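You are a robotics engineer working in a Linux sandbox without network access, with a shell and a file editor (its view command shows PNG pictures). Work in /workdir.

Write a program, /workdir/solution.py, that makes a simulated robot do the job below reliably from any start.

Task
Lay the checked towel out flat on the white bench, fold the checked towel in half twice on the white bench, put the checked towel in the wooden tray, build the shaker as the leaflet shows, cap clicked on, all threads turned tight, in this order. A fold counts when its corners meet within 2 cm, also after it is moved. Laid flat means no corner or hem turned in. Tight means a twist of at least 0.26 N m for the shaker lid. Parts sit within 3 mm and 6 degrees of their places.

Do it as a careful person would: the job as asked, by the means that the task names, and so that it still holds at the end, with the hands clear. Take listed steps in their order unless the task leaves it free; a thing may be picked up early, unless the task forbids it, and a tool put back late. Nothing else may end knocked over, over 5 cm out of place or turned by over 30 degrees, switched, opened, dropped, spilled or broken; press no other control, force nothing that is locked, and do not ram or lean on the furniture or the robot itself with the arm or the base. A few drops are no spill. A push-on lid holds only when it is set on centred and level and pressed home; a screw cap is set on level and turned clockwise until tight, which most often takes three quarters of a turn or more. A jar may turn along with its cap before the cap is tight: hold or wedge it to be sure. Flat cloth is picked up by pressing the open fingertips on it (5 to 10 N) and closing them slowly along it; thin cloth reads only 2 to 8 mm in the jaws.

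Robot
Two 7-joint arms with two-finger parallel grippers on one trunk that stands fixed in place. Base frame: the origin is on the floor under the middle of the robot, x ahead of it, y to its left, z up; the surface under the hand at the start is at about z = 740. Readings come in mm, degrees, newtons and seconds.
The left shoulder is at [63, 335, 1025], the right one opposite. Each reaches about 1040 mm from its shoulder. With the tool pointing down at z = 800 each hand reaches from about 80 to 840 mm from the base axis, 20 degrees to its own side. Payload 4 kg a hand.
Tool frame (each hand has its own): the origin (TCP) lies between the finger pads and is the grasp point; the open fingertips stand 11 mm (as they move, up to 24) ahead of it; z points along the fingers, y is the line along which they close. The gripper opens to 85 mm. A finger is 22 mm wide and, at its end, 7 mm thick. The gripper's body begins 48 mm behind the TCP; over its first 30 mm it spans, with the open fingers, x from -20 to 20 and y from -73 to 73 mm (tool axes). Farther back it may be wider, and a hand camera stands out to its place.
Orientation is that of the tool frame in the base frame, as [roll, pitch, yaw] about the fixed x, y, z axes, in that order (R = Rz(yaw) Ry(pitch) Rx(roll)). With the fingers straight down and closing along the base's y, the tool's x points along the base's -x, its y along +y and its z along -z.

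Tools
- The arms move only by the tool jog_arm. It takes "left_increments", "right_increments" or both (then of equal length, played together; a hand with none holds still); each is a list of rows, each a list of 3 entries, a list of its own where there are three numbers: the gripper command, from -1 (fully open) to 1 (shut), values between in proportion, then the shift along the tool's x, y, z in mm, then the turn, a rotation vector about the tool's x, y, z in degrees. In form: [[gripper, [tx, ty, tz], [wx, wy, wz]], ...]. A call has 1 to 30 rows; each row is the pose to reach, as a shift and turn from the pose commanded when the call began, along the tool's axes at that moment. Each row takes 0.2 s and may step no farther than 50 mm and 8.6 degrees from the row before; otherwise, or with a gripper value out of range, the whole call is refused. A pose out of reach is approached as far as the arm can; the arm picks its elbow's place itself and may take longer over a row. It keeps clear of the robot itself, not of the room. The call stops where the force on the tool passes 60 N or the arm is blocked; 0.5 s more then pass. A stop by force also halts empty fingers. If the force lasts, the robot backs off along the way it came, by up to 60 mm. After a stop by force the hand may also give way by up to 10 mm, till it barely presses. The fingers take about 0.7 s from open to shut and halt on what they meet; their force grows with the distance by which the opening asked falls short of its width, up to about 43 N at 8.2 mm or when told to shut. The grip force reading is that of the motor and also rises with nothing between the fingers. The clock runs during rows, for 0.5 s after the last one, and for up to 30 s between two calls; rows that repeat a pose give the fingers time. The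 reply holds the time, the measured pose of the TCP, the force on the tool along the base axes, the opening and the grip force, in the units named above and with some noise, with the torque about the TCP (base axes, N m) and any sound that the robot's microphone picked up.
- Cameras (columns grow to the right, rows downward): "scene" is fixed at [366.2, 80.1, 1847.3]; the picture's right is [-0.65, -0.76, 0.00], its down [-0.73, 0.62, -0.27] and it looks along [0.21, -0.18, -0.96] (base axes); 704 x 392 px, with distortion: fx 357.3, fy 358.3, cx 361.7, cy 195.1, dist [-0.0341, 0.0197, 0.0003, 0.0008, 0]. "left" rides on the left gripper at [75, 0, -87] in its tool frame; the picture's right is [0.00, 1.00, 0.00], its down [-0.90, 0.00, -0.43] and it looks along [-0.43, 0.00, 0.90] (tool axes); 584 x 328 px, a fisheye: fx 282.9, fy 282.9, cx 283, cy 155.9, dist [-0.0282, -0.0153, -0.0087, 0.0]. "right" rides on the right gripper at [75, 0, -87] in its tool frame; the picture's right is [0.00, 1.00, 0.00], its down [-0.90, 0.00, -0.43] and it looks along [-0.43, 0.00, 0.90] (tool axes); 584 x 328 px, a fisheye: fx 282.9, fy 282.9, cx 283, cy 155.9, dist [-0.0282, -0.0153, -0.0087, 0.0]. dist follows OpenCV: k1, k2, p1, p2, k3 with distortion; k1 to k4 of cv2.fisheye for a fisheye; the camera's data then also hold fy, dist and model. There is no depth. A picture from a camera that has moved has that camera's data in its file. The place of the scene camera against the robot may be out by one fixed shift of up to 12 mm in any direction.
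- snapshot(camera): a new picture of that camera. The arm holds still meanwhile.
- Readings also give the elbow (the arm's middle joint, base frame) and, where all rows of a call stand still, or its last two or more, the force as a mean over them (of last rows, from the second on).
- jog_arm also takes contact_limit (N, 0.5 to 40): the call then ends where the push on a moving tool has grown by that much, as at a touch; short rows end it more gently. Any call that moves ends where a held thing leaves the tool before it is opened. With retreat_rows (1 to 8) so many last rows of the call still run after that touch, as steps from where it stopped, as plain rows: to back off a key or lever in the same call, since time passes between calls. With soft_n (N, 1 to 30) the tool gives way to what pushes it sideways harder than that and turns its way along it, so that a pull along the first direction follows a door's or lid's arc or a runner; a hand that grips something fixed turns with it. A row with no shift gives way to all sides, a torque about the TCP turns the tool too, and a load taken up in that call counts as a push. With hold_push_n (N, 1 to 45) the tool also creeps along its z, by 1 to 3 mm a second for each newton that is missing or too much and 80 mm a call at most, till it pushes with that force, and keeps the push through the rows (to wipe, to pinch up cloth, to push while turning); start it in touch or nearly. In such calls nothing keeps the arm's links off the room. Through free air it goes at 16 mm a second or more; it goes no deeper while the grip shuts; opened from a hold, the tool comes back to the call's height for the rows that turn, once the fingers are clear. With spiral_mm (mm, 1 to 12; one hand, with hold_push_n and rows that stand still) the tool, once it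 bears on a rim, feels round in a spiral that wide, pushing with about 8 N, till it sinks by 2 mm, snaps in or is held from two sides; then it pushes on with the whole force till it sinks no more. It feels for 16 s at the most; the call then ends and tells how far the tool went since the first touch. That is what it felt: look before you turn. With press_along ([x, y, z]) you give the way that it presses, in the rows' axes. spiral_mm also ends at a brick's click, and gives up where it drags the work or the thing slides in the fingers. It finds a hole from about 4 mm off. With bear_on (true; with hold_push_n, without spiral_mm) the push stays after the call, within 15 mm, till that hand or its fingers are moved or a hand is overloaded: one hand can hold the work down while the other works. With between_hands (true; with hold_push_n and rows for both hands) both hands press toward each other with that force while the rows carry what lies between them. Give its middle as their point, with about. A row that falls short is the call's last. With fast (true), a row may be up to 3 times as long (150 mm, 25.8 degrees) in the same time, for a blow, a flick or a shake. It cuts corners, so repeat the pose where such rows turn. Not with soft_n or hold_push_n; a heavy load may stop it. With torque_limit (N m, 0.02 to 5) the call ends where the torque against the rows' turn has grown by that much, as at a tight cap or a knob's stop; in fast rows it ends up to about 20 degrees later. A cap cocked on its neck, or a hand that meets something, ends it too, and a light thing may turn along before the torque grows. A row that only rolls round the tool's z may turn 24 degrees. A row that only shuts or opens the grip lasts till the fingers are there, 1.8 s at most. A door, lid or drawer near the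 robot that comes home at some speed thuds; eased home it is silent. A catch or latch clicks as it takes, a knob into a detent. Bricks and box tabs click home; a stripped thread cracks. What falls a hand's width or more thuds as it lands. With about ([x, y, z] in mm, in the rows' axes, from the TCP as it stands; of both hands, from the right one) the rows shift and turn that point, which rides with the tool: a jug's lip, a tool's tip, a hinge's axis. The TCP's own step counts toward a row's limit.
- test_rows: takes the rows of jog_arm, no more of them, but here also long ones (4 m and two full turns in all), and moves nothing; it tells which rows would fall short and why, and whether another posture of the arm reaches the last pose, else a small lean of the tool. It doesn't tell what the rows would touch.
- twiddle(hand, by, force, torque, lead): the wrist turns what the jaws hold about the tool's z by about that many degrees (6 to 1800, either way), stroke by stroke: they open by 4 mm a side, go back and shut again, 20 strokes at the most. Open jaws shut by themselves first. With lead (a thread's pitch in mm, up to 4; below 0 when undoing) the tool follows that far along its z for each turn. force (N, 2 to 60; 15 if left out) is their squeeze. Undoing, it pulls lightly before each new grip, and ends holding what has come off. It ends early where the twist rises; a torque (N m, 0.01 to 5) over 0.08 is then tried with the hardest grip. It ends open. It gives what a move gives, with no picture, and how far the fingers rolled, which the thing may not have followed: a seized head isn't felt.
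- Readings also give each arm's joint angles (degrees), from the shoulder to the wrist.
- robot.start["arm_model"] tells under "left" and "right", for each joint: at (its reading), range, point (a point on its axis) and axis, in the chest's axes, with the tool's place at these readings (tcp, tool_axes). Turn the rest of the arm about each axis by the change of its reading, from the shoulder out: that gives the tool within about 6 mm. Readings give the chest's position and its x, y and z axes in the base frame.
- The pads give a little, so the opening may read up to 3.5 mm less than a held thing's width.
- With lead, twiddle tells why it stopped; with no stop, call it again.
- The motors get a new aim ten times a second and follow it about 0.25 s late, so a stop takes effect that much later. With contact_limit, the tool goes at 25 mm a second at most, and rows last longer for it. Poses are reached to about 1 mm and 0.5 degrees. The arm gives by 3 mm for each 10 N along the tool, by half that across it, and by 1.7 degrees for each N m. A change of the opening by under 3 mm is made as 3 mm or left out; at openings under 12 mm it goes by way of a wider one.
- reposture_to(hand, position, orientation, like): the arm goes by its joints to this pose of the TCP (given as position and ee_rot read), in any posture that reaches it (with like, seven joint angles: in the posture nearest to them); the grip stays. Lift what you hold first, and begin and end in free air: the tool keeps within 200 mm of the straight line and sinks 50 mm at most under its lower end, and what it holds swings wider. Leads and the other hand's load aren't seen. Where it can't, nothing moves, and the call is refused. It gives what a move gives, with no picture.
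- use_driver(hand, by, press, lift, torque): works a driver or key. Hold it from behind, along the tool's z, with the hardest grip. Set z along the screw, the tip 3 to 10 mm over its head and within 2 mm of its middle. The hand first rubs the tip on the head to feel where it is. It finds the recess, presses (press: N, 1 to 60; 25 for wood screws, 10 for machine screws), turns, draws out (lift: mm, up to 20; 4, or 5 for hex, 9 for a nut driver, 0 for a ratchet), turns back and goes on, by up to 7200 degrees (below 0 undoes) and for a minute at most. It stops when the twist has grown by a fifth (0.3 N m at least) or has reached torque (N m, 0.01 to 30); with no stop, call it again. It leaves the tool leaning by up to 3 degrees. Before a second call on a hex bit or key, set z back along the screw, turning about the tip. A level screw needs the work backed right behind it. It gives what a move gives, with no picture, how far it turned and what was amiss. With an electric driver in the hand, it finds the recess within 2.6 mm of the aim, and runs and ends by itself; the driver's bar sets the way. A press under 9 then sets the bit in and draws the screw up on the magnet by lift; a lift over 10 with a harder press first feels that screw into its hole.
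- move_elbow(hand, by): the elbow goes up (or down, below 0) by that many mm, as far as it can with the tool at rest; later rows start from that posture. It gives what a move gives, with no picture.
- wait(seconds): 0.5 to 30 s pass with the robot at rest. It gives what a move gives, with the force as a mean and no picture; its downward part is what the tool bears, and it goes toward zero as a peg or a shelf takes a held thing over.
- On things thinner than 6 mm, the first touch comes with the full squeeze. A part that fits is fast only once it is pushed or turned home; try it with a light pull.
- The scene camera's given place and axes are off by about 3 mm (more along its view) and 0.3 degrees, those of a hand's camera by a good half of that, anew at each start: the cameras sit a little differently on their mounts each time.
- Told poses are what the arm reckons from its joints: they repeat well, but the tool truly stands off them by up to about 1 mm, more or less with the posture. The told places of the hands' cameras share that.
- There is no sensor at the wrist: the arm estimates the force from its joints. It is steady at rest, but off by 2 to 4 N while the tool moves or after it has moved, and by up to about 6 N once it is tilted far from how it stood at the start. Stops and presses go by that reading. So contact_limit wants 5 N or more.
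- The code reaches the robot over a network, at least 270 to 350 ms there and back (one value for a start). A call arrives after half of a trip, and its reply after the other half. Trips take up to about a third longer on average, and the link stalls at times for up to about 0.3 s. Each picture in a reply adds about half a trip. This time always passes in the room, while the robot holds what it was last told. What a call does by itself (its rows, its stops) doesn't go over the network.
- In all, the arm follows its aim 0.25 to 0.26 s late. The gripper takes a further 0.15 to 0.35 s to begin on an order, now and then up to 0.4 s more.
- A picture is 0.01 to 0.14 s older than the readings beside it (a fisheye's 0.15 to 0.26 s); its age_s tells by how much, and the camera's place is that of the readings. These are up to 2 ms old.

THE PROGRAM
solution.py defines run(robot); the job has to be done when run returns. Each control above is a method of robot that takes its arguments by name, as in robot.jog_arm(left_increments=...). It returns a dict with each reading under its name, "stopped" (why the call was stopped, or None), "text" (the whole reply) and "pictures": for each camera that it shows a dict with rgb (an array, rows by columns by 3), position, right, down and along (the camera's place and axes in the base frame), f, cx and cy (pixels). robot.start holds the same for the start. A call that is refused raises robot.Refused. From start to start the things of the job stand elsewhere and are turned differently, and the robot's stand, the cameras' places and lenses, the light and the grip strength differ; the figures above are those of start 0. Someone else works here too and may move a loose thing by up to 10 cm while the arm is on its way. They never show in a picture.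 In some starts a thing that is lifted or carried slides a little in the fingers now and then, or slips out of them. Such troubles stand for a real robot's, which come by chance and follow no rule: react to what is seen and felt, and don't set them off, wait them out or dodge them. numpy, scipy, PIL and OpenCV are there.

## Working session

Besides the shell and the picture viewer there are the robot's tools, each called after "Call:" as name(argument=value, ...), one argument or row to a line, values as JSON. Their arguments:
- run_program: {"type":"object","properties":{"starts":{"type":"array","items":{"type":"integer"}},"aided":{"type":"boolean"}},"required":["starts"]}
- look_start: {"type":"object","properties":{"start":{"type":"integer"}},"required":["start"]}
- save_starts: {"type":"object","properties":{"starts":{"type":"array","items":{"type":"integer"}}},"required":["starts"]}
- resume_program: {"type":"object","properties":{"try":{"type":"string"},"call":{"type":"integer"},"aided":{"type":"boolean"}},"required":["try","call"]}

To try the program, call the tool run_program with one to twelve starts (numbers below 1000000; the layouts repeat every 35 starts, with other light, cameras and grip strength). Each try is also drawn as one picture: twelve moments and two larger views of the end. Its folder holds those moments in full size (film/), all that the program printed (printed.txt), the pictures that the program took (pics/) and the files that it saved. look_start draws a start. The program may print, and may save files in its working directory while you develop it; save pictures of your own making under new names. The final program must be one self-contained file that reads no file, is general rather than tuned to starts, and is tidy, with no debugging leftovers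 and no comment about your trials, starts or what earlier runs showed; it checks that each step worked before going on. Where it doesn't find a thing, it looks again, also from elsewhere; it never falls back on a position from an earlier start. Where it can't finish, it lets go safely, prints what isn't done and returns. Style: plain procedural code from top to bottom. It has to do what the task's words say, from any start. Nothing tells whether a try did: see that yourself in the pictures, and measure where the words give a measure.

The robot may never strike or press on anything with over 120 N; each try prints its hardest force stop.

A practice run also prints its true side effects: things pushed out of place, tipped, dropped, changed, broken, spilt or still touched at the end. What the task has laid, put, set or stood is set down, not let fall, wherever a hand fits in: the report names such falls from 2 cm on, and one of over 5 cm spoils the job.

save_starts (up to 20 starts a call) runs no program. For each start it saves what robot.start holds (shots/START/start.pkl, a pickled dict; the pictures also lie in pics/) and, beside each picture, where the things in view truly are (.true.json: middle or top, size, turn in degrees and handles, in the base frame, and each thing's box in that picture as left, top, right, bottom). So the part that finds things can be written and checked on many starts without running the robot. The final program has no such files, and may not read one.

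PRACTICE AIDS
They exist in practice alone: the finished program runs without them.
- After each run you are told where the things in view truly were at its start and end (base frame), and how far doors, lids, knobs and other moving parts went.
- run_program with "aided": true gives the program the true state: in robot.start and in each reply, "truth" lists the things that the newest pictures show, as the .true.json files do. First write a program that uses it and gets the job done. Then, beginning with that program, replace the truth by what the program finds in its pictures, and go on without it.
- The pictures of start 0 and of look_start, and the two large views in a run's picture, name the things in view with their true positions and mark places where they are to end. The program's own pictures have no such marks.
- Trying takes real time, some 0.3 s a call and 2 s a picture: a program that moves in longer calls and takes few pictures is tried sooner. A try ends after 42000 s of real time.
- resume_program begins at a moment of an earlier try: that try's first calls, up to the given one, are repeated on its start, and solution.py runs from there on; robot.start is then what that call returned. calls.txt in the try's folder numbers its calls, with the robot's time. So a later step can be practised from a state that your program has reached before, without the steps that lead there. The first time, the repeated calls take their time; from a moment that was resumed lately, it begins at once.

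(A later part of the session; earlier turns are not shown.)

```bash
cd /workdir && cat runs/063_start1188/printed.txt | tail -5; grep -n "" runs/063_start1188/log.txt | sed -n '/hold_bottle/,$p' | cut -c1-230 | grep -v "TW \|LF \|TR " | head -260
```

```text
EXC <run_path>.Trouble: the lid was not found
868:227 t 502.5 l [580.1, -10.7, 929.5] [-180, 60, 95] F [0.0, 1.8, 0.7] gap 85.2 0.2 q [8, 45, -1, 94, -78, 59, -48] el [355, 296, 1323] hold_bottle/swing 
869:228 t 504.3 l [573.3, -125.4, 842.5] [-180, 60, 95] F [0.0, 0.6, 0.1] gap 85.2 0.1 q [17, 57, -6, 90, -90, 47, -40] el [397, 232, 1256] stand_bottle/hold_bottle 
870:229 t 506.4 l [580.7, -195.1, 803.8] [-180, 60, 95] F [-1.0, 2.0, 1.1] gap 85.2 0.1 q [23, 64, -8, 81, -92, 42, -42] el [410, 188, 1210] stand_bottle/hold_bottle 
871:230 t 508.5 l [580.1, -194.6, 803.9] [-180, 60, 95] F [-0.8, 2.2, 0.8] gap 56.4 34.6 q [23, 64, -8, 81, -92, 42, -41] el [410, 188, 1211] hold_bottle/jaws 
872:    >> work [ 580.  -200.6]
873:231 t 510.9 r [464.0, -417.0, 969.4] [-180, 0, 0] F [0.2, 2.2, 0.0] gap 85.2 0.0 q [-12, 19, 1, 99, 0, 63, 13] el [190, -363, 1423] fly/swing 
874:232 t 512.0 r [465.5, -416.3, 930.3] [180, 0, 0] F [0.4, 1.5, 0.9] gap 85.2 0.1 q [-12, 22, 1, 102, 0, 56, 12] el [210, -367, 1416] locate/fly 
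875:233 snap right 85.2 close ball
878:   AT bottle [580.0, -201.0, 815.0] 0 112.0 [740.0, 890.0]
879:   AT ball [465.0, -418.0, 768.0] 0 -89.0 [749.0, 788.0]
880:   AT strainer [556.0, -418.0, 767.0] 0 -90.0 [748.0, 787.0]
881:   AT ring [600.0, -503.0, 752.0] 0 -2.0 [748.0, 756.0]
882:   AT lid [452.0, -549.0, 765.0] 14 100.0 [739.0, 792.0]
883:   AT cap [744.0, -534.0, 750.0] 0 -38.0 [740.0, 760.0]
885:    >> close ball [ 462.6 -420. ] 1.9
886:234 t 514.8 r [462.3, -420.6, 817.0] [180, 0, 0] F [0.1, 1.1, 1.4] gap 60.4 0.0 q [-12, 32, 1, 111, 0, 36, 13] el [279, -383, 1380] fit/grasp 
887:235 t 520.4 r [462.8, -420.3, 766.8] [180, 0, 0] F [0.3, -0.5, 2.0] gap 60.4 0.5 q [-12, 39, 1, 113, 0, 28, 13] el [316, -391, 1353] grasp/sink stopped in row 23 (right hand): the force on the tool changed by as much as was as
888:    >> touch ball 0 True 748.3
889:236 t 521.7 r [461.8, -419.8, 775.9] [180, 0, 0] F [0.0, 0.7, -0.8] gap 60.4 0.1 q [-12, 38, 1, 113, 0, 30, 13] el [309, -389, 1359] fit/grasp 
890:237 t 523.9 r [462.0, -419.7, 776.1] [180, 0, 0] F [0.1, 0.8, -0.8] gap 37.6 34.3 q [-12, 37, 1, 113, 0, 30, 13] el [309, -389, 1359] grasp/jaws 
891:    >> got ball 37.6
892:    >> work [ 580.  -200.6]
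893:238 t 528.3 r [579.6, -200.9, 951.5] [-180, 0, 0] F [-0.7, 0.5, 0.5] gap 37.6 34.0 q [14, 35, 1, 76, -1, 70, -13] el [294, -276, 1370] fit/bring 
894:239 t 532.2 r [579.3, -201.1, 914.9] [-180, 0, 0] F [0.3, 1.7, 2.1] gap 37.6 34.4 q [14, 37, 1, 79, -1, 64, -13] el [305, -273, 1362] drop_in/sink 
895:240 t 533.7 r [579.4, -201.1, 915.3] [-180, 0, 0] F [0.3, 1.8, 2.2] gap 52.4 0.1 q [14, 37, 1, 79, -1, 64, -13] el [305, -273, 1362] drop_in/jaws 
896:    !! heard: thud
897:241 t 534.9 r [579.3, -200.7, 969.5] [-180, 0, 0] F [-0.4, 0.9, -1.7] gap 52.4 0.0 q [14, 34, 1, 74, -1, 72, -13] el [288, -277, 1374] fit/rise 
898:242 t 537.4 r [555.4, -419.3, 970.1] [-180, 0, 0] F [0.0, 1.9, 0.9] gap 52.4 0.1 q [-10, 30, 0, 81, 0, 69, 11] el [264, -372, 1390] fly/swing 
899:243 t 538.9 r [555.9, -418.6, 929.9] [180, 0, 0] F [-0.2, 0.9, 0.3] gap 85.2 0.0 q [-10, 32, 1, 84, 0, 64, 10] el [280, -373, 1381] locate/fly 
900:244 snap right 85.2 close strainer
903:   AT bottle [580.0, -201.0, 815.0] 0 112.0 [740.0, 890.0]
904:   AT ball [583.0, -201.0, 764.0] 2 -89.0 [744.0, 784.0]
905:   AT strainer [556.0, -418.0, 767.0] 0 -90.0 [748.0, 787.0]
906:   AT ring [600.0, -503.0, 752.0] 0 -2.0 [748.0, 756.0]
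907:   AT lid [452.0, -550.0, 765.0] 14 100.0 [739.0, 792.0]
908:   AT cap [744.0, -534.0, 750.0] 0 -38.0 [740.0, 760.0]
910:    >> close strainer [ 554.9 -419. ] 2.1
911:245 t 541.0 r [554.8, -418.2, 821.3] [-180, 0, 0] F [0.5, 1.1, 0.3] gap 23.6 0.0 q [-10, 40, 0, 93, 0, 47, 11] el [328, -383, 1345] fit/grasp 
912:246 t 544.7 r [555.4, -418.6, 796.2] [180, 0, 0] F [-0.2, 1.2, 0.2] gap 23.6 0.1 q [-10, 43, 0, 94, 0, 44, 11] el [341, -385, 1333] grasp/sink stopped in row 14 (right hand): the force on the tool changed by as much as was ask
913:    >> touch strainer 0 True 750.6
914:247 t 546.0 r [554.8, -419.5, 798.2] [180, 0, 0] F [0.6, 1.2, -0.2] gap 23.6 0.1 q [-10, 43, 0, 94, 0, 44, 11] el [339, -385, 1335] fit/grasp 
915:248 t 547.4 r [554.8, -419.5, 798.0] [180, 0, 0] F [0.6, 1.2, -0.2] gap 9.2 35.0 q [-10, 43, 0, 94, 0, 44, 11] el [339, -385, 1335] grasp/jaws 
916:    >> got strainer 9.2
917:    >> work [ 579.9 -200.6]
918:249 t 551.3 r [580.0, -200.6, 972.7] [-180, 0, 0] F [0.2, -1.2, 0.5] gap 9.2 35.1 q [14, 34, 0, 73, 0, 73, -14] el [290, -280, 1374] fit/bring 
919:250 t 557.2 r [579.5, -201.4, 918.0] [-180, 0, 0] F [0.3, 0.5, 2.0] gap 9.2 35.1 q [14, 37, 0, 79, 0, 64, -14] el [305, -276, 1362] seat/sink stopped in row 25 (right hand): the force on the tool changed by as much as was aske
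920:    >> seat strainer 870.6 [-0.3 -0.3]
921:251 snap right 9.2 seat strainer
924:   AT bottle [580.0, -201.0, 815.0] 0 112.0 [740.0, 890.0]
925:   AT ball [583.0, -201.0, 764.0] 1 -89.0 [744.0, 784.0]
926:   AT strainer [581.0, -201.0, 888.0] 0 -90.0 [868.0, 907.0]
927:   AT ring [600.0, -503.0, 752.0] 0 -2.0 [748.0, 756.0]
928:   AT lid [452.0, -550.0, 765.0] 14 100.0 [739.0, 792.0]
929:   AT cap [744.0, -534.0, 750.0] 0 -38.0 [740.0, 760.0]
931:252 t 559.3 r [579.5, -201.3, 918.0] [-180, 0, 0] F [0.6, 0.5, 1.6] gap 15.6 0.0 q [14, 37, 0, 79, 0, 65, -14] el [305, -276, 1362] set_on/jaws 
932:253 t 560.6 r [579.8, -201.3, 969.9] [-180, 0, 0] F [0.0, 1.8, 0.6] gap 15.6 0.0 q [14, 34, 0, 74, 0, 72, -14] el [290, -280, 1374] fit/rise 
933:    >> work [ 579.8 -200.6]
934:254 t 562.4 r [579.4, -200.9, 1039.9] [180, 0, 0] F [0.0, 1.6, 0.7] gap 85.2 0.0 q [14, 32, 0, 64, 0, 84, -14] el [277, -282, 1382] true_up_camera/fly 
935:255 snap right 85.2 bias
938:   AT bottle [580.0, -201.0, 815.0] 0 112.0 [740.0, 890.0]
939:   AT ball [582.0, -201.0, 764.0] 1 -89.0 [744.0, 784.0]
940:   AT strainer [581.0, -201.0, 888.0] 0 -90.0 [868.0, 907.0]
941:   AT ring [600.0, -503.0, 752.0] 0 -2.0 [748.0, 756.0]
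942:   AT lid [452.0, -550.0, 765.0] 14 100.0 [739.0, 792.0]
943:   AT cap [744.0, -534.0, 750.0] 0 -38.0 [740.0, 760.0]
945:    >> bias [ 1.4 -1.3] 2.0
946:256 t 565.7 r [599.4, -518.2, 970.4] [180, 0, 0] F [-0.5, 1.3, 0.8] gap 85.2 0.1 q [-19, 39, 0, 64, 0, 77, 19] el [308, -423, 1352] fly/swing 
947:257 t 567.0 r [598.3, -517.0, 930.7] [180, 0, 0] F [-0.7, 0.5, 0.0] gap 85.2 0.1 q [-19, 40, 0, 69, 0, 70, 19] el [316, -425, 1345] locate/fly 
948:258 snap right 85.2 close ring
951:   AT bottle [580.0, -201.0, 815.0] 0 112.0 [740.0, 890.0]
952:   AT ball [582.0, -201.0, 764.0] 1 -89.0 [744.0, 784.0]
953:   AT strainer [581.0, -201.0, 888.0] 0 -89.0 [868.0, 907.0]
954:   AT ring [600.0, -503.0, 752.0] 0 -2.0 [748.0, 756.0]
955:   AT lid [452.0, -550.0, 765.0] 14 100.0 [739.0, 792.0]
956:   AT cap [744.0, -534.0, 750.0] 0 -38.0 [740.0, 760.0]
958:    >> close ring [ 597.1 -516.1] 2.9
959:259 t 571.8 r [597.5, -516.4, 940.6] [180, 0, 60] F [0.2, 0.0, 0.6] gap 85.2 0.1 q [-20, 40, -1, 68, 1, 72, 78] el [312, -426, 1348] grasp/swing 
960:260 t 573.3 r [597.1, -515.6, 810.2] [-180, 0, 60] F [-0.4, 0.1, 0.3] gap 80.4 0.0 q [-20, 48, -2, 78, 1, 54, 79] el [353, -444, 1304] fit/grasp 
961:261 t 578.8 r [597.3, -515.6, 761.1] [-180, 0, 60] F [-0.6, 2.2, 1.9] gap 80.4 0.3 q [-20, 53, -2, 79, 2, 48, 78] el [372, -452, 1280] grasp/sink stopped in row 23 (right hand): the force on the tool changed by as much as was 
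962:    >> touch ring 60 True 748.7
963:262 t 580.0 r [596.3, -516.2, 767.9] [-180, 0, 60] F [1.0, 1.7, -0.1] gap 80.4 0.0 q [-20, 52, -2, 79, 2, 49, 78] el [370, -449, 1283] fit/grasp 
964:263 t 582.3 r [596.3, -516.2, 768.1] [-180, 0, 60] F [1.0, 1.7, 0.1] gap 59.6 34.4 q [-20, 52, -2, 79, 2, 49, 78] el [370, -449, 1283] grasp/jaws 
965:    >> got ring 59.6
966:    >> work [ 579.9 -200.6]
967:264 t 587.4 r [580.1, -200.1, 943.3] [-180, 0, 60] F [-0.7, 1.2, -0.3] gap 59.6 34.7 q [13, 36, -2, 76, 1, 69, 46] el [300, -280, 1367] fit/bring 
968:265 t 593.2 r [579.3, -200.3, 906.5] [-180, 0, 0] F [-0.2, 0.6, 0.2] gap 59.6 34.6 q [21, 38, 12, 80, -9, 64, -7] el [303, -243, 1357] seat/hook_on 
969:    >> hooked [-0.2, 0.6, 0.2]
970:266 t 596.6 r [579.6, -200.4, 884.1] [-180, 0, 0] F [0.5, 1.3, -0.2] gap 59.6 34.9 q [21, 39, 12, 82, -9, 60, -7] el [311, -241, 1351] seat/sink stopped in row 12 (right hand): the force on the tool changed by as much as was a
971:    >> seat ring 864.7 [0.5 0.4]
972:267 snap right 59.6 seat ring
975:   AT bottle [580.0, -201.0, 815.0] 0 112.0 [740.0, 890.0]
976:   AT ball [582.0, -200.0, 764.0] 3 -89.0 [744.0, 784.0]
977:   AT strainer [580.0, -200.0, 888.0] 0 -89.0 [868.0, 907.0]
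978:   AT ring [593.0, -194.0, 868.0] 0 -64.0 [864.0, 872.0]
979:   AT lid [452.0, -550.0, 765.0] 14 100.0 [739.0, 792.0]
980:   AT cap [744.0, -534.0, 750.0] 0 -38.0 [740.0, 760.0]
982:268 t 598.7 r [579.7, -200.5, 884.1] [-180, 0, 0] F [0.8, 1.4, -0.1] gap 72.8 0.1 q [21, 39, 12, 82, -9, 60, -7] el [311, -241, 1351] set_on/jaws 
983:269 t 600.1 r [579.5, -200.5, 969.7] [-180, 0, 0] F [1.0, 1.0, 0.6] gap 72.8 0.1 q [21, 34, 12, 74, -8, 73, -8] el [284, -251, 1372] fit/rise 
984:270 t 603.4 r [451.4, -547.7, 970.8] [-180, 0, 0] F [2.3, 1.8, 0.5] gap 72.8 0.1 q [-29, 23, 0, 92, 0, 65, 30] el [200, -415, 1412] fly/swing 
985:271 t 605.0 r [452.2, -547.1, 929.5] [-180, 0, 0] F [0.8, 1.5, 1.0] gap 85.2 0.1 q [-29, 25, 0, 97, 0, 58, 29] el [215, -422, 1405] locate/fly 
986:272 snap right 85.2 close lid
989:   AT bottle [580.0, -201.0, 815.0] 0 112.0 [740.0, 890.0]
990:   AT ball [582.0, -200.0, 764.0] 3 -89.0 [744.0, 784.0]
991:   AT strainer [580.0, -200.0, 888.0] 0 -89.0 [868.0, 907.0]
992:   AT ring [593.0, -194.0, 868.0] 0 -64.0 [864.0, 872.0]
993:   AT lid [452.0, -550.0, 765.0] 14 100.0 [739.0, 792.0]
994:   AT cap [744.0, -534.0, 750.0] 0 -38.0 [740.0, 760.0]
996:    >> close lid [ 448.4 -547.6] 1.9
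997:273 t 607.1 r [448.4, -547.9, 810.8] [180, 0, 0] F [0.1, 0.6, 0.9] gap 80.4 0.1 q [-29, 36, 0, 105, 0, 39, 29] el [274, -455, 1365] fit/grasp 
998:274 t 612.6 r [448.6, -548.7, 761.1] [180, 0, 0] F [0.3, 0.2, 2.1] gap 80.4 0.2 q [-29, 42, 0, 106, 0, 32, 30] el [303, -472, 1338] grasp/sink stopped in row 23 (right hand): the force on the tool changed by as much as was ask
999:    >> touch lid 0 True 748.7
1000:275 t 613.9 r [447.7, -547.0, 771.6] [180, 0, 0] F [0.3, -0.1, 0.4] gap 80.4 0.0 q [-29, 40, 0, 106, 0, 33, 29] el [297, -466, 1345] fit/grasp 
1001:276 t 616.1 r [447.9, -546.8, 771.6] [180, 0, 0] F [1.1, 0.7, -0.6] gap 62.0 35.1 q [-29, 40, 0, 106, 0, 33, 29] el [296, -468, 1345] grasp/jaws 
1002:    >> got lid 62.0
1003:277 t 620.7 r [689.0, -294.1, 784.2] [180, 0, 0] F [-0.7, 1.1, -1.4] gap 48.0 1.9 q [5, 58, 3, 62, -3, 61, -1] el [416, -307, 1248] set_down/bring stopped in row 19 (right hand): the held thing left the tool; the commanded po
1004:    >> SLIPPED lid
1005:278 t 621.9 r [688.8, -294.2, 817.5] [180, 0, 0] F [1.0, 0.8, 0.0] gap 17.6 34.6 q [5, 55, 3, 60, -3, 64, -2] el [405, -307, 1264] bring/rise stopped in row 2 (right hand): the held thing left the tool; the commanded pose is 
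1006:279 t 623.8 r [689.0, -293.9, 970.0] [180, 0, 0] F [0.4, 1.4, -0.9] gap 17.6 34.5 q [4, 49, 4, 45, -2, 86, -2] el [376, -311, 1301] bring/rise 
1007:280 t 625.5 r [688.9, -294.7, 930.2] [-180, 0, 0] F [0.0, 1.6, -0.1] gap 85.2 0.1 q [4, 49, 3, 51, -2, 79, -2] el [379, -311, 1298] locate/fly 
1008:    !! heard: thud
1009:281 snap right 85.2 close lid
1012:   AT bottle [580.0, -201.0, 815.0] 0 112.0 [740.0, 890.0]
1013:   AT ball [582.0, -200.0, 764.0] 3 -89.0 [744.0, 784.0]
1014:   AT strainer [580.0, -200.0, 888.0] 0 -88.0 [868.0, 907.0]
1015:   AT ring [593.0, -194.0, 868.0] 0 -64.0 [864.0, 872.0]
1016:   AT lid [672.0, -213.0, 760.0] 144 2.0 [725.0, 795.0]
1017:   AT cap [744.0, -534.0, 750.0] 0 -38.0 [740.0, 760.0]
1019:    >> close lid [ 668.9 -225. ] 1.7
1020:    >> step aside -46.05933809910357
1021:282 t 627.4 r [688.8, -294.3, 969.7] [-180, 0, 0] F [0.6, 0.0, -0.6] gap 85.2 0.1 q [4, 48, 3, 46, -2, 85, -2] el [375, -312, 1304] step_aside/rise 
1022:283 t 629.9 l [533.8, -194.3, 803.9] [-180, 60, 95] F [0.6, 0.1, -0.2] gap 56.0 34.1 q [23, 61, -11, 90, -101, 40, -30] el [401, 190, 1229] locate/step_aside 
1023:    >> work [ 533.6 -200.3]
1024:284 t 631.6 r [668.6, -224.8, 930.5] [180, 0, 0] F [0.8, 0.7, -0.3] gap 85.2 0.0 q [11, 48, 3, 55, -2, 78, -8] el [367, -276, 1308] locate/fly 
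1025:285 snap right 85.2 close lid
1028:   AT bottle [534.0, -200.0, 815.0] 0 112.0 [740.0, 890.0]
1029:   AT ball [528.0, -200.0, 764.0] 27 -90.0 [738.0, 790.0]
1030:   AT strainer [535.0, -201.0, 888.0] 0 -82.0 [868.0, 907.0]
1031:   AT ring [547.0, -194.0, 868.0] 0 -64.0 [864.0, 872.0]
1032:   AT lid [679.0, -203.0, 760.0] 144 15.0 [722.0, 798.0]
1033:   AT cap [744.0, -534.0, 750.0] 0 -38.0 [740.0, 760.0]
1035:    >> close lid [ 672.3 -199. ] 1.9
1036:286 t 633.4 r [672.7, -199.0, 929.6] [180, 0, 0] F [-0.2, 1.2, 0.7] gap 85.2 0.0 q [13, 49, 3, 52, -2, 78, -11] el [370, -262, 1301] locate/fly 
1037:287 snap right 85.2 close lid
1040:   AT bottle [534.0, -201.0, 815.0] 0 112.0 [740.0, 890.0]
1041:   AT ball [528.0, -200.0, 764.0] 27 -90.0 [738.0, 790.0]
1042:   AT strainer [535.0, -201.0, 888.0] 0 -82.0 [868.0, 907.0]
1043:   AT ring [547.0, -194.0, 868.0] 0 -64.0 [864.0, 872.0]
1044:   AT lid [679.0, -203.0, 760.0] 144 15.0 [722.0, 798.0]
1045:   AT cap [744.0, -534.0, 750.0] 0 -38.0 [740.0, 760.0]
1047:    >> close lid [ 671.9 -199.6] 1.8
1048:288 t 635.6 r [671.6, -199.8, 810.5] [-180, 0, 0] F [-0.2, 1.0, -0.2] gap 80.0 0.1 q [13, 55, 3, 62, -3, 63, -10] el [398, -258, 1264] fit/grasp 
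1049:289 t 641.8 r [671.3, -199.8, 753.0] [-180, 0, 0] F [-0.5, 1.2, 2.5] gap 80.4 0.7 q [13, 60, 3, 64, -3, 56, -10] el [415, -253, 1237] grasp/sink stopped in row 27 (right hand): the force on the tool changed by as much as was 
1050:    >> touch lid 0 True 740.6
1051:290 t 643.1 r [672.3, -199.5, 764.4] [-180, 0, 0] F [0.4, 0.9, -0.5] gap 80.0 0.1 q [13, 59, 3, 64, -3, 58, -10] el [412, -254, 1242] fit/grasp 
1052:291 t 645.2 r [672.1, -199.6, 764.3] [-180, 0, 0] F [0.4, 0.9, -0.5] gap 61.6 34.7 q [13, 59, 3, 64, -3, 58, -10] el [412, -254, 1242] grasp/jaws 
1053:    >> got lid 61.6
1054:292 t 647.7 r [644.0, -294.9, 784.7] [180, 0, 0] F [-0.4, 1.8, 0.3] gap 61.6 34.6 q [4, 52, 2, 74, -2, 54, -2] el [393, -309, 1281] set_down/bring 
1055:293 t 650.8 r [644.2, -295.0, 764.1] [180, 0, 0] F [0.2, 0.9, 1.5] gap 61.6 34.6 q [4, 54, 2, 75, -2, 52, -2] el [401, -309, 1271] set_down/sink stopped in row 11 (right hand): the force on the tool changed by as much as was 
1056:294 t 652.3 r [644.3, -295.0, 764.0] [180, 0, 0] F [0.3, 0.9, 1.1] gap 80.0 0.0 q [4, 54, 2, 74, -2, 52, -2] el [401, -309, 1270] set_down/jaws 
1057:295 t 654.4 r [643.1, -295.7, 929.7] [180, 0, 0] F [-0.3, 1.1, 0.7] gap 80.0 0.1 q [4, 43, 2, 65, -1, 73, -2] el [345, -313, 1334] set_down/rise 
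1058:296 t 656.0 r [643.7, -295.3, 930.5] [-180, 0, 0] F [-0.6, 1.6, 1.2] gap 85.2 0.1 q [4, 42, 2, 65, -2, 72, -2] el [344, -315, 1335] locate/fly 
1059:297 snap right 85.2 close lid
1062:   AT bottle [534.0, -201.0, 815.0] 0 111.0 [740.0, 890.0]
1063:   AT ball [528.0, -200.0, 764.0] 26 -90.0 [738.0, 790.0]
1064:   AT strainer [535.0, -201.0, 888.0] 0 -83.0 [868.0, 907.0]
1065:   AT ring [547.0, -194.0, 868.0] 0 -64.0 [864.0, 872.0]
1066:   AT lid [650.0, -299.0, 760.0] 144 15.0 [722.0, 798.0]
1067:   AT cap [744.0, -534.0, 750.0] 0 -38.0 [740.0, 760.0]
1069:    >> close lid [ 643.7 -295.9] 1.7
1070:298 t 658.3 r [644.8, -295.9, 810.3] [180, 0, 0] F [-0.1, 1.9, 0.8] gap 80.4 0.2 q [4, 50, 2, 73, -2, 56, -2] el [383, -311, 1294] fit/grasp 
1071:299 t 664.3 r [644.2, -295.9, 753.0] [180, 0, 0] F [-1.2, -0.4, 2.4] gap 80.4 0.5 q [4, 55, 2, 75, -2, 50, -2] el [405, -310, 1266] grasp/sink stopped in row 26 (right hand): the force on the tool changed by as much as was as
1072:    >> touch lid 0 True 740.6
1073:300 t 665.5 r [643.9, -296.0, 763.5] [180, 0, 0] F [0.5, 0.9, -0.9] gap 80.0 0.1 q [4, 54, 2, 75, -2, 51, -2] el [400, -310, 1272] fit/grasp 
1074:301 t 667.8 r [644.0, -296.1, 763.6] [180, 0, 0] F [0.5, 1.0, -0.7] gap 61.6 34.8 q [4, 54, 2, 75, -2, 51, -2] el [400, -310, 1272] grasp/jaws 
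1075:    >> got lid 61.6
1076:    >> work [ 533.8 -200.3]
1077:302 t 671.2 r [533.4, -200.4, 947.0] [180, 0, 0] F [1.2, 1.0, 1.7] gap 61.6 34.3 q [16, 29, 1, 86, 0, 64, -15] el [260, -279, 1391] fit/bring 
1078:303 t 675.8 r [539.0, -198.9, 918.0] [-180, -1, 0] F [5.3, 3.0, 11.3] gap 61.2 34.4 q [16, 31, 1, 88, -1, 59, -14] el [272, -276, 1384] seat/hook_on 
1079:    >> hooked [5.3, 3.0, 11.3]
1080:304 t 677.6 r [538.1, -199.4, 911.8] [180, -1, 0] F [0.8, 1.5, 0.4] gap 55.2 30.0 q [16, 32, 1, 89, 0, 59, -15] el [275, -273, 1382] seat/sink stopped in row 4 (right hand): the force on the tool changed by as much as was ask
1081:    >> seat lid 888.8 [4.  1.2]
1082:305 snap right 55.2 seat lid
1085:   AT bottle [534.0, -202.0, 815.0] 1 111.0 [740.0, 891.0]
1086:   AT ball [528.0, -203.0, 764.0] 29 -91.0 [736.0, 792.0]
1087:   AT strainer [532.0, -203.0, 888.0] 1 -83.0 [868.0, 908.0]
1088:   AT ring [546.0, -196.0, 869.0] 1 -64.0 [864.0, 873.0]
1089:   AT lid [544.0, -206.0, 918.0] 133 11.0 [877.0, 958.0]
1090:   AT cap [744.0, -534.0, 750.0] 0 -38.0 [740.0, 760.0]
1092:306 t 679.7 r [538.6, -199.1, 911.7] [180, -1, 0] F [0.5, 1.3, 0.3] gap 55.2 33.1 q [16, 32, 1, 89, 0, 59, -15] el [275, -273, 1382] seat/sink stopped in row 3 (right hand): the force on the tool changed by as much as was ask
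1093:    >> seat lid 888.7 [4.5 1.5]
1094:307 snap right 55.2 seat lid
1097:   AT bottle [533.0, -202.0, 815.0] 1 111.0 [740.0, 891.0]
1098:   AT ball [527.0, -203.0, 764.0] 28 -91.0 [736.0, 792.0]
1099:   AT strainer [532.0, -203.0, 888.0] 1 -83.0 [868.0, 908.0]
1100:   AT ring [545.0, -196.0, 868.0] 1 -64.0 [864.0, 873.0]
1101:   AT lid [544.0, -205.0, 918.0] 133 11.0 [877.0, 958.0]
1102:   AT cap [744.0, -534.0, 750.0] 0 -38.0 [740.0, 760.0]
1104:308 t 681.7 r [538.6, -199.1, 911.6] [180, -1, 0] F [0.5, 1.0, -0.6] gap 80.0 0.0 q [16, 32, 1, 89, 0, 59, -15] el [275, -273, 1382] take_again/jaws 
1105:    !! heard: thud
1106:309 t 682.9 r [538.2, -199.6, 907.5] [180, -1, 0] F [0.1, 1.3, 0.9] gap 80.0 0.1 q [16, 32, 1, 89, 0, 58, -15] el [277, -273, 1381] take_again/sink 
1107:310 t 685.1 r [539.2, -200.2, 910.6] [180, -1, 0] F [-0.5, -0.6, 5.7] gap 51.2 34.7 q [16, 32, 2, 89, 0, 58, -15] el [276, -272, 1381] take_again/jaws 
1108:    >> AGAIN lid 51.2
1109:311 t 687.0 r [539.2, -200.1, 910.8] [180, -1, 0] F [0.6, 1.4, 0.6] gap 80.0 0.1 q [16, 32, 2, 89, 0, 59, -15] el [276, -272, 1381] take_again/jaws 
1110:312 t 688.3 r [537.6, -200.2, 950.6] [-180, -1, 0] F [0.4, 0.2, 0.2] gap 80.0 0.1 q [16, 29, 1, 86, -1, 65, -15] el [260, -279, 1392] fit/rise 
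1111:313 t 692.8 r [645.3, -294.9, 783.4] [-180, -1, 0] F [1.4, 1.0, 0.6] gap 0.0 28.3 q [4, 52, 2, 75, -2, 52, -2] el [392, -312, 1283] set_down/bring 
1112:    >> SLIPPED lid
1113:314 t 695.0 r [644.9, -294.8, 970.5] [-180, -1, 0] F [1.7, 0.8, 0.2] gap 0.0 28.6 q [4, 41, 2, 61, -1, 78, -3] el [334, -316, 1344] bring/rise 
1114:315 t 696.6 r [645.5, -294.9, 929.3] [180, 0, 0] F [0.9, 0.9, 0.4] gap 85.2 0.0 q [4, 43, 2, 64, -1, 73, -2] el [347, -314, 1332] locate/fly 
1115:316 snap right 85.2 close lid
1118:   AT bottle [533.0, -202.0, 815.0] 0 111.0 [740.0, 890.0]
1119:   AT ball [527.0, -204.0, 764.0] 28 -92.0 [736.0, 792.0]
1120:   AT strainer [532.0, -201.0, 888.0] 0 -83.0 [868.0, 907.0]
1121:   AT ring [544.0, -197.0, 868.0] 0 -69.0 [864.0, 873.0]
1122:   AT lid [495.0, -21.0, 760.0] 144 -35.0 [722.0, 798.0]
1123:   AT cap [744.0, -534.0, 750.0] 0 -38.0 [740.0, 760.0]
1125:    >> close lid [ 494.5 -443. ] 0.0
1126:317 t 698.3 r [645.9, -294.9, 970.4] [180, 0, 0] F [0.5, 0.8, 0.1] gap 85.2 0.1 q [4, 42, 2, 60, -1, 79, -2] el [339, -315, 1340] survey/fly 
1127:318 t 700.4 r [541.2, -420.4, 1010.3] [180, 0, 0] F [0.3, 1.7, 0.1] gap 85.2 0.1 q [-11, 26, 0, 79, 0, 75, 11] el [242, -370, 1402] fly/swing 
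1128:319 t 701.4 r [541.1, -420.8, 1009.5] [180, 0, 0] F [-0.2, 1.7, 0.7] gap 85.2 0.1 q [-11, 26, 0, 79, 0, 75, 11] el [242, -370, 1402] survey/fly 
1129:320 snap right 85.2 survey
1132:   AT bottle [533.0, -202.0, 815.0] 0 111.0 [740.0, 890.0]
1133:   AT ball [527.0, -204.0, 764.0] 28 -92.0 [736.0, 792.0]
1134:   AT strainer [532.0, -201.0, 888.0] 0 -82.0 [868.0, 907.0]
1135:   AT ring [544.0, -197.0, 868.0] 0 -69.0 [864.0, 873.0]
1136:   AT lid [495.0, -21.0, 760.0] 144 -35.0 [722.0, 798.0]
1137:   AT cap [744.0, -534.0, 750.0] 0 -38.0 [740.0, 760.0]
1139:321 t 704.0 r [671.5, -460.8, 1010.1] [180, -20, 0] F [0.4, 0.1, -0.6] gap 85.2 0.0 q [-16, 32, -2, 74, -5, 56, 17] el [270, -394, 1384] fly/swing 
1140:322 t 705.1 r [671.2, -460.6, 1010.3] [180, -20, 0] F [0.5, 0.6, 0.5] gap 85.2 0.3 q [-15, 31, -1, 74, -5, 55, 16] el [270, -393, 1384] survey/fly 
1141:323 snap right 85.2 survey
1144:   AT bottle [533.0, -202.0, 815.0] 0 111.0 [740.0, 890.0]
1145:   AT ball [527.0, -204.0, 764.0] 28 -92.0 [736.0, 792.0]
1146:   AT strainer [532.0, -201.0, 888.0] 0 -82.0 [868.0, 907.0]
1147:   AT ring [544.0, -197.0, 868.0] 0 -69.0 [864.0, 873.0]
1148:   AT lid [495.0, -21.0, 760.0] 144 -35.0 [722.0, 798.0]
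1149:   AT cap [744.0, -534.0, 750.0] 0 -38.0 [740.0, 760.0]
1151:    >> seen lid [ 845. -453.] 0.1
1152:    >> seen cap [ 745. -535.] 2.0
1153:324 t 708.4 r [510.7, -267.6, 1010.3] [-180, 0, 0] F [1.7, -0.6, 0.3] gap 85.2 0.0 q [6, 22, -2, 86, 1, 72, -8] el [215, -319, 1416] fly/swing 
1154:325 t 709.4 r [511.0, -267.8, 1010.2] [-180, 0, 0] F [1.7, -0.6, 0.4] gap 85.2 0.0 q [6, 22, -2, 86, 1, 72, -8] el [215, -319, 1416] survey/fly 
1155:326 snap right 85.2 survey
1158:   AT bottle [533.0, -202.0, 815.0] 0 111.0 [740.0, 890.0]
1159:   AT ball [527.0, -204.0, 764.0] 28 -92.0 [736.0, 792.0]
1160:   AT strainer [532.0, -202.0, 888.0] 0 -82.0 [868.0, 907.0]
1161:   AT ring [544.0, -197.0, 868.0] 0 -69.0 [864.0, 873.0]
1162:   AT lid [495.0, -21.0, 760.0] 144 -35.0 [722.0, 798.0]
1163:   AT cap [744.0, -534.0, 750.0] 0 -38.0 [740.0, 760.0]
1165:    >> seen lid [ 845. -453.] 0.1
1166:    >> seen cap [ 745. -535.] 2.0
1167:327 t 713.0 r [701.8, -287.7, 1010.1] [180, -10, 0] F [-0.1, 0.1, 0.9] gap 85.2 0.0 q [4, 41, 0, 53, 1, 76, -4] el [338, -317, 1340] fly/swing 
1168:328 t 714.0 r [700.0, -287.8, 1010.8] [-180, -10, 0] F [1.0, -0.5, 1.1] gap 85.2 0.1 q [4, 40, -1, 55, 1, 74, -4] el [332, -318, 1345] survey/fly 
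1169:329 snap right 85.2 survey
1172:   AT bottle [533.0, -202.0, 815.0] 0 111.0 [740.0, 890.0]
1173:   AT ball [527.0, -204.0, 764.0] 28 -92.0 [736.0, 792.0]
1174:   AT strainer [532.0, -202.0, 888.0] 0 -82.0 [868.0, 907.0]
1175:   AT ring [544.0, -197.0, 868.0] 0 -69.0 [864.0, 873.0]
1176:   AT lid [495.0, -21.0, 760.0] 144 -35.0 [722.0, 798.0]
1177:   AT cap [744.0, -534.0, 750.0] 0 -38.0 [740.0, 760.0]
1179:    >> seen lid [ 845. -451.] 0.2
1180:    >> seen cap [ 745. -535.] 2.0
1181:330 t 717.9 r [470.8, -528.2, 1010.5] [-180, 0, 0] F [1.8, 1.3, 0.8] gap 85.2 0.0 q [-25, 22, 1, 86, -1, 72, 27] el [199, -402, 1415] fly/swing 
```

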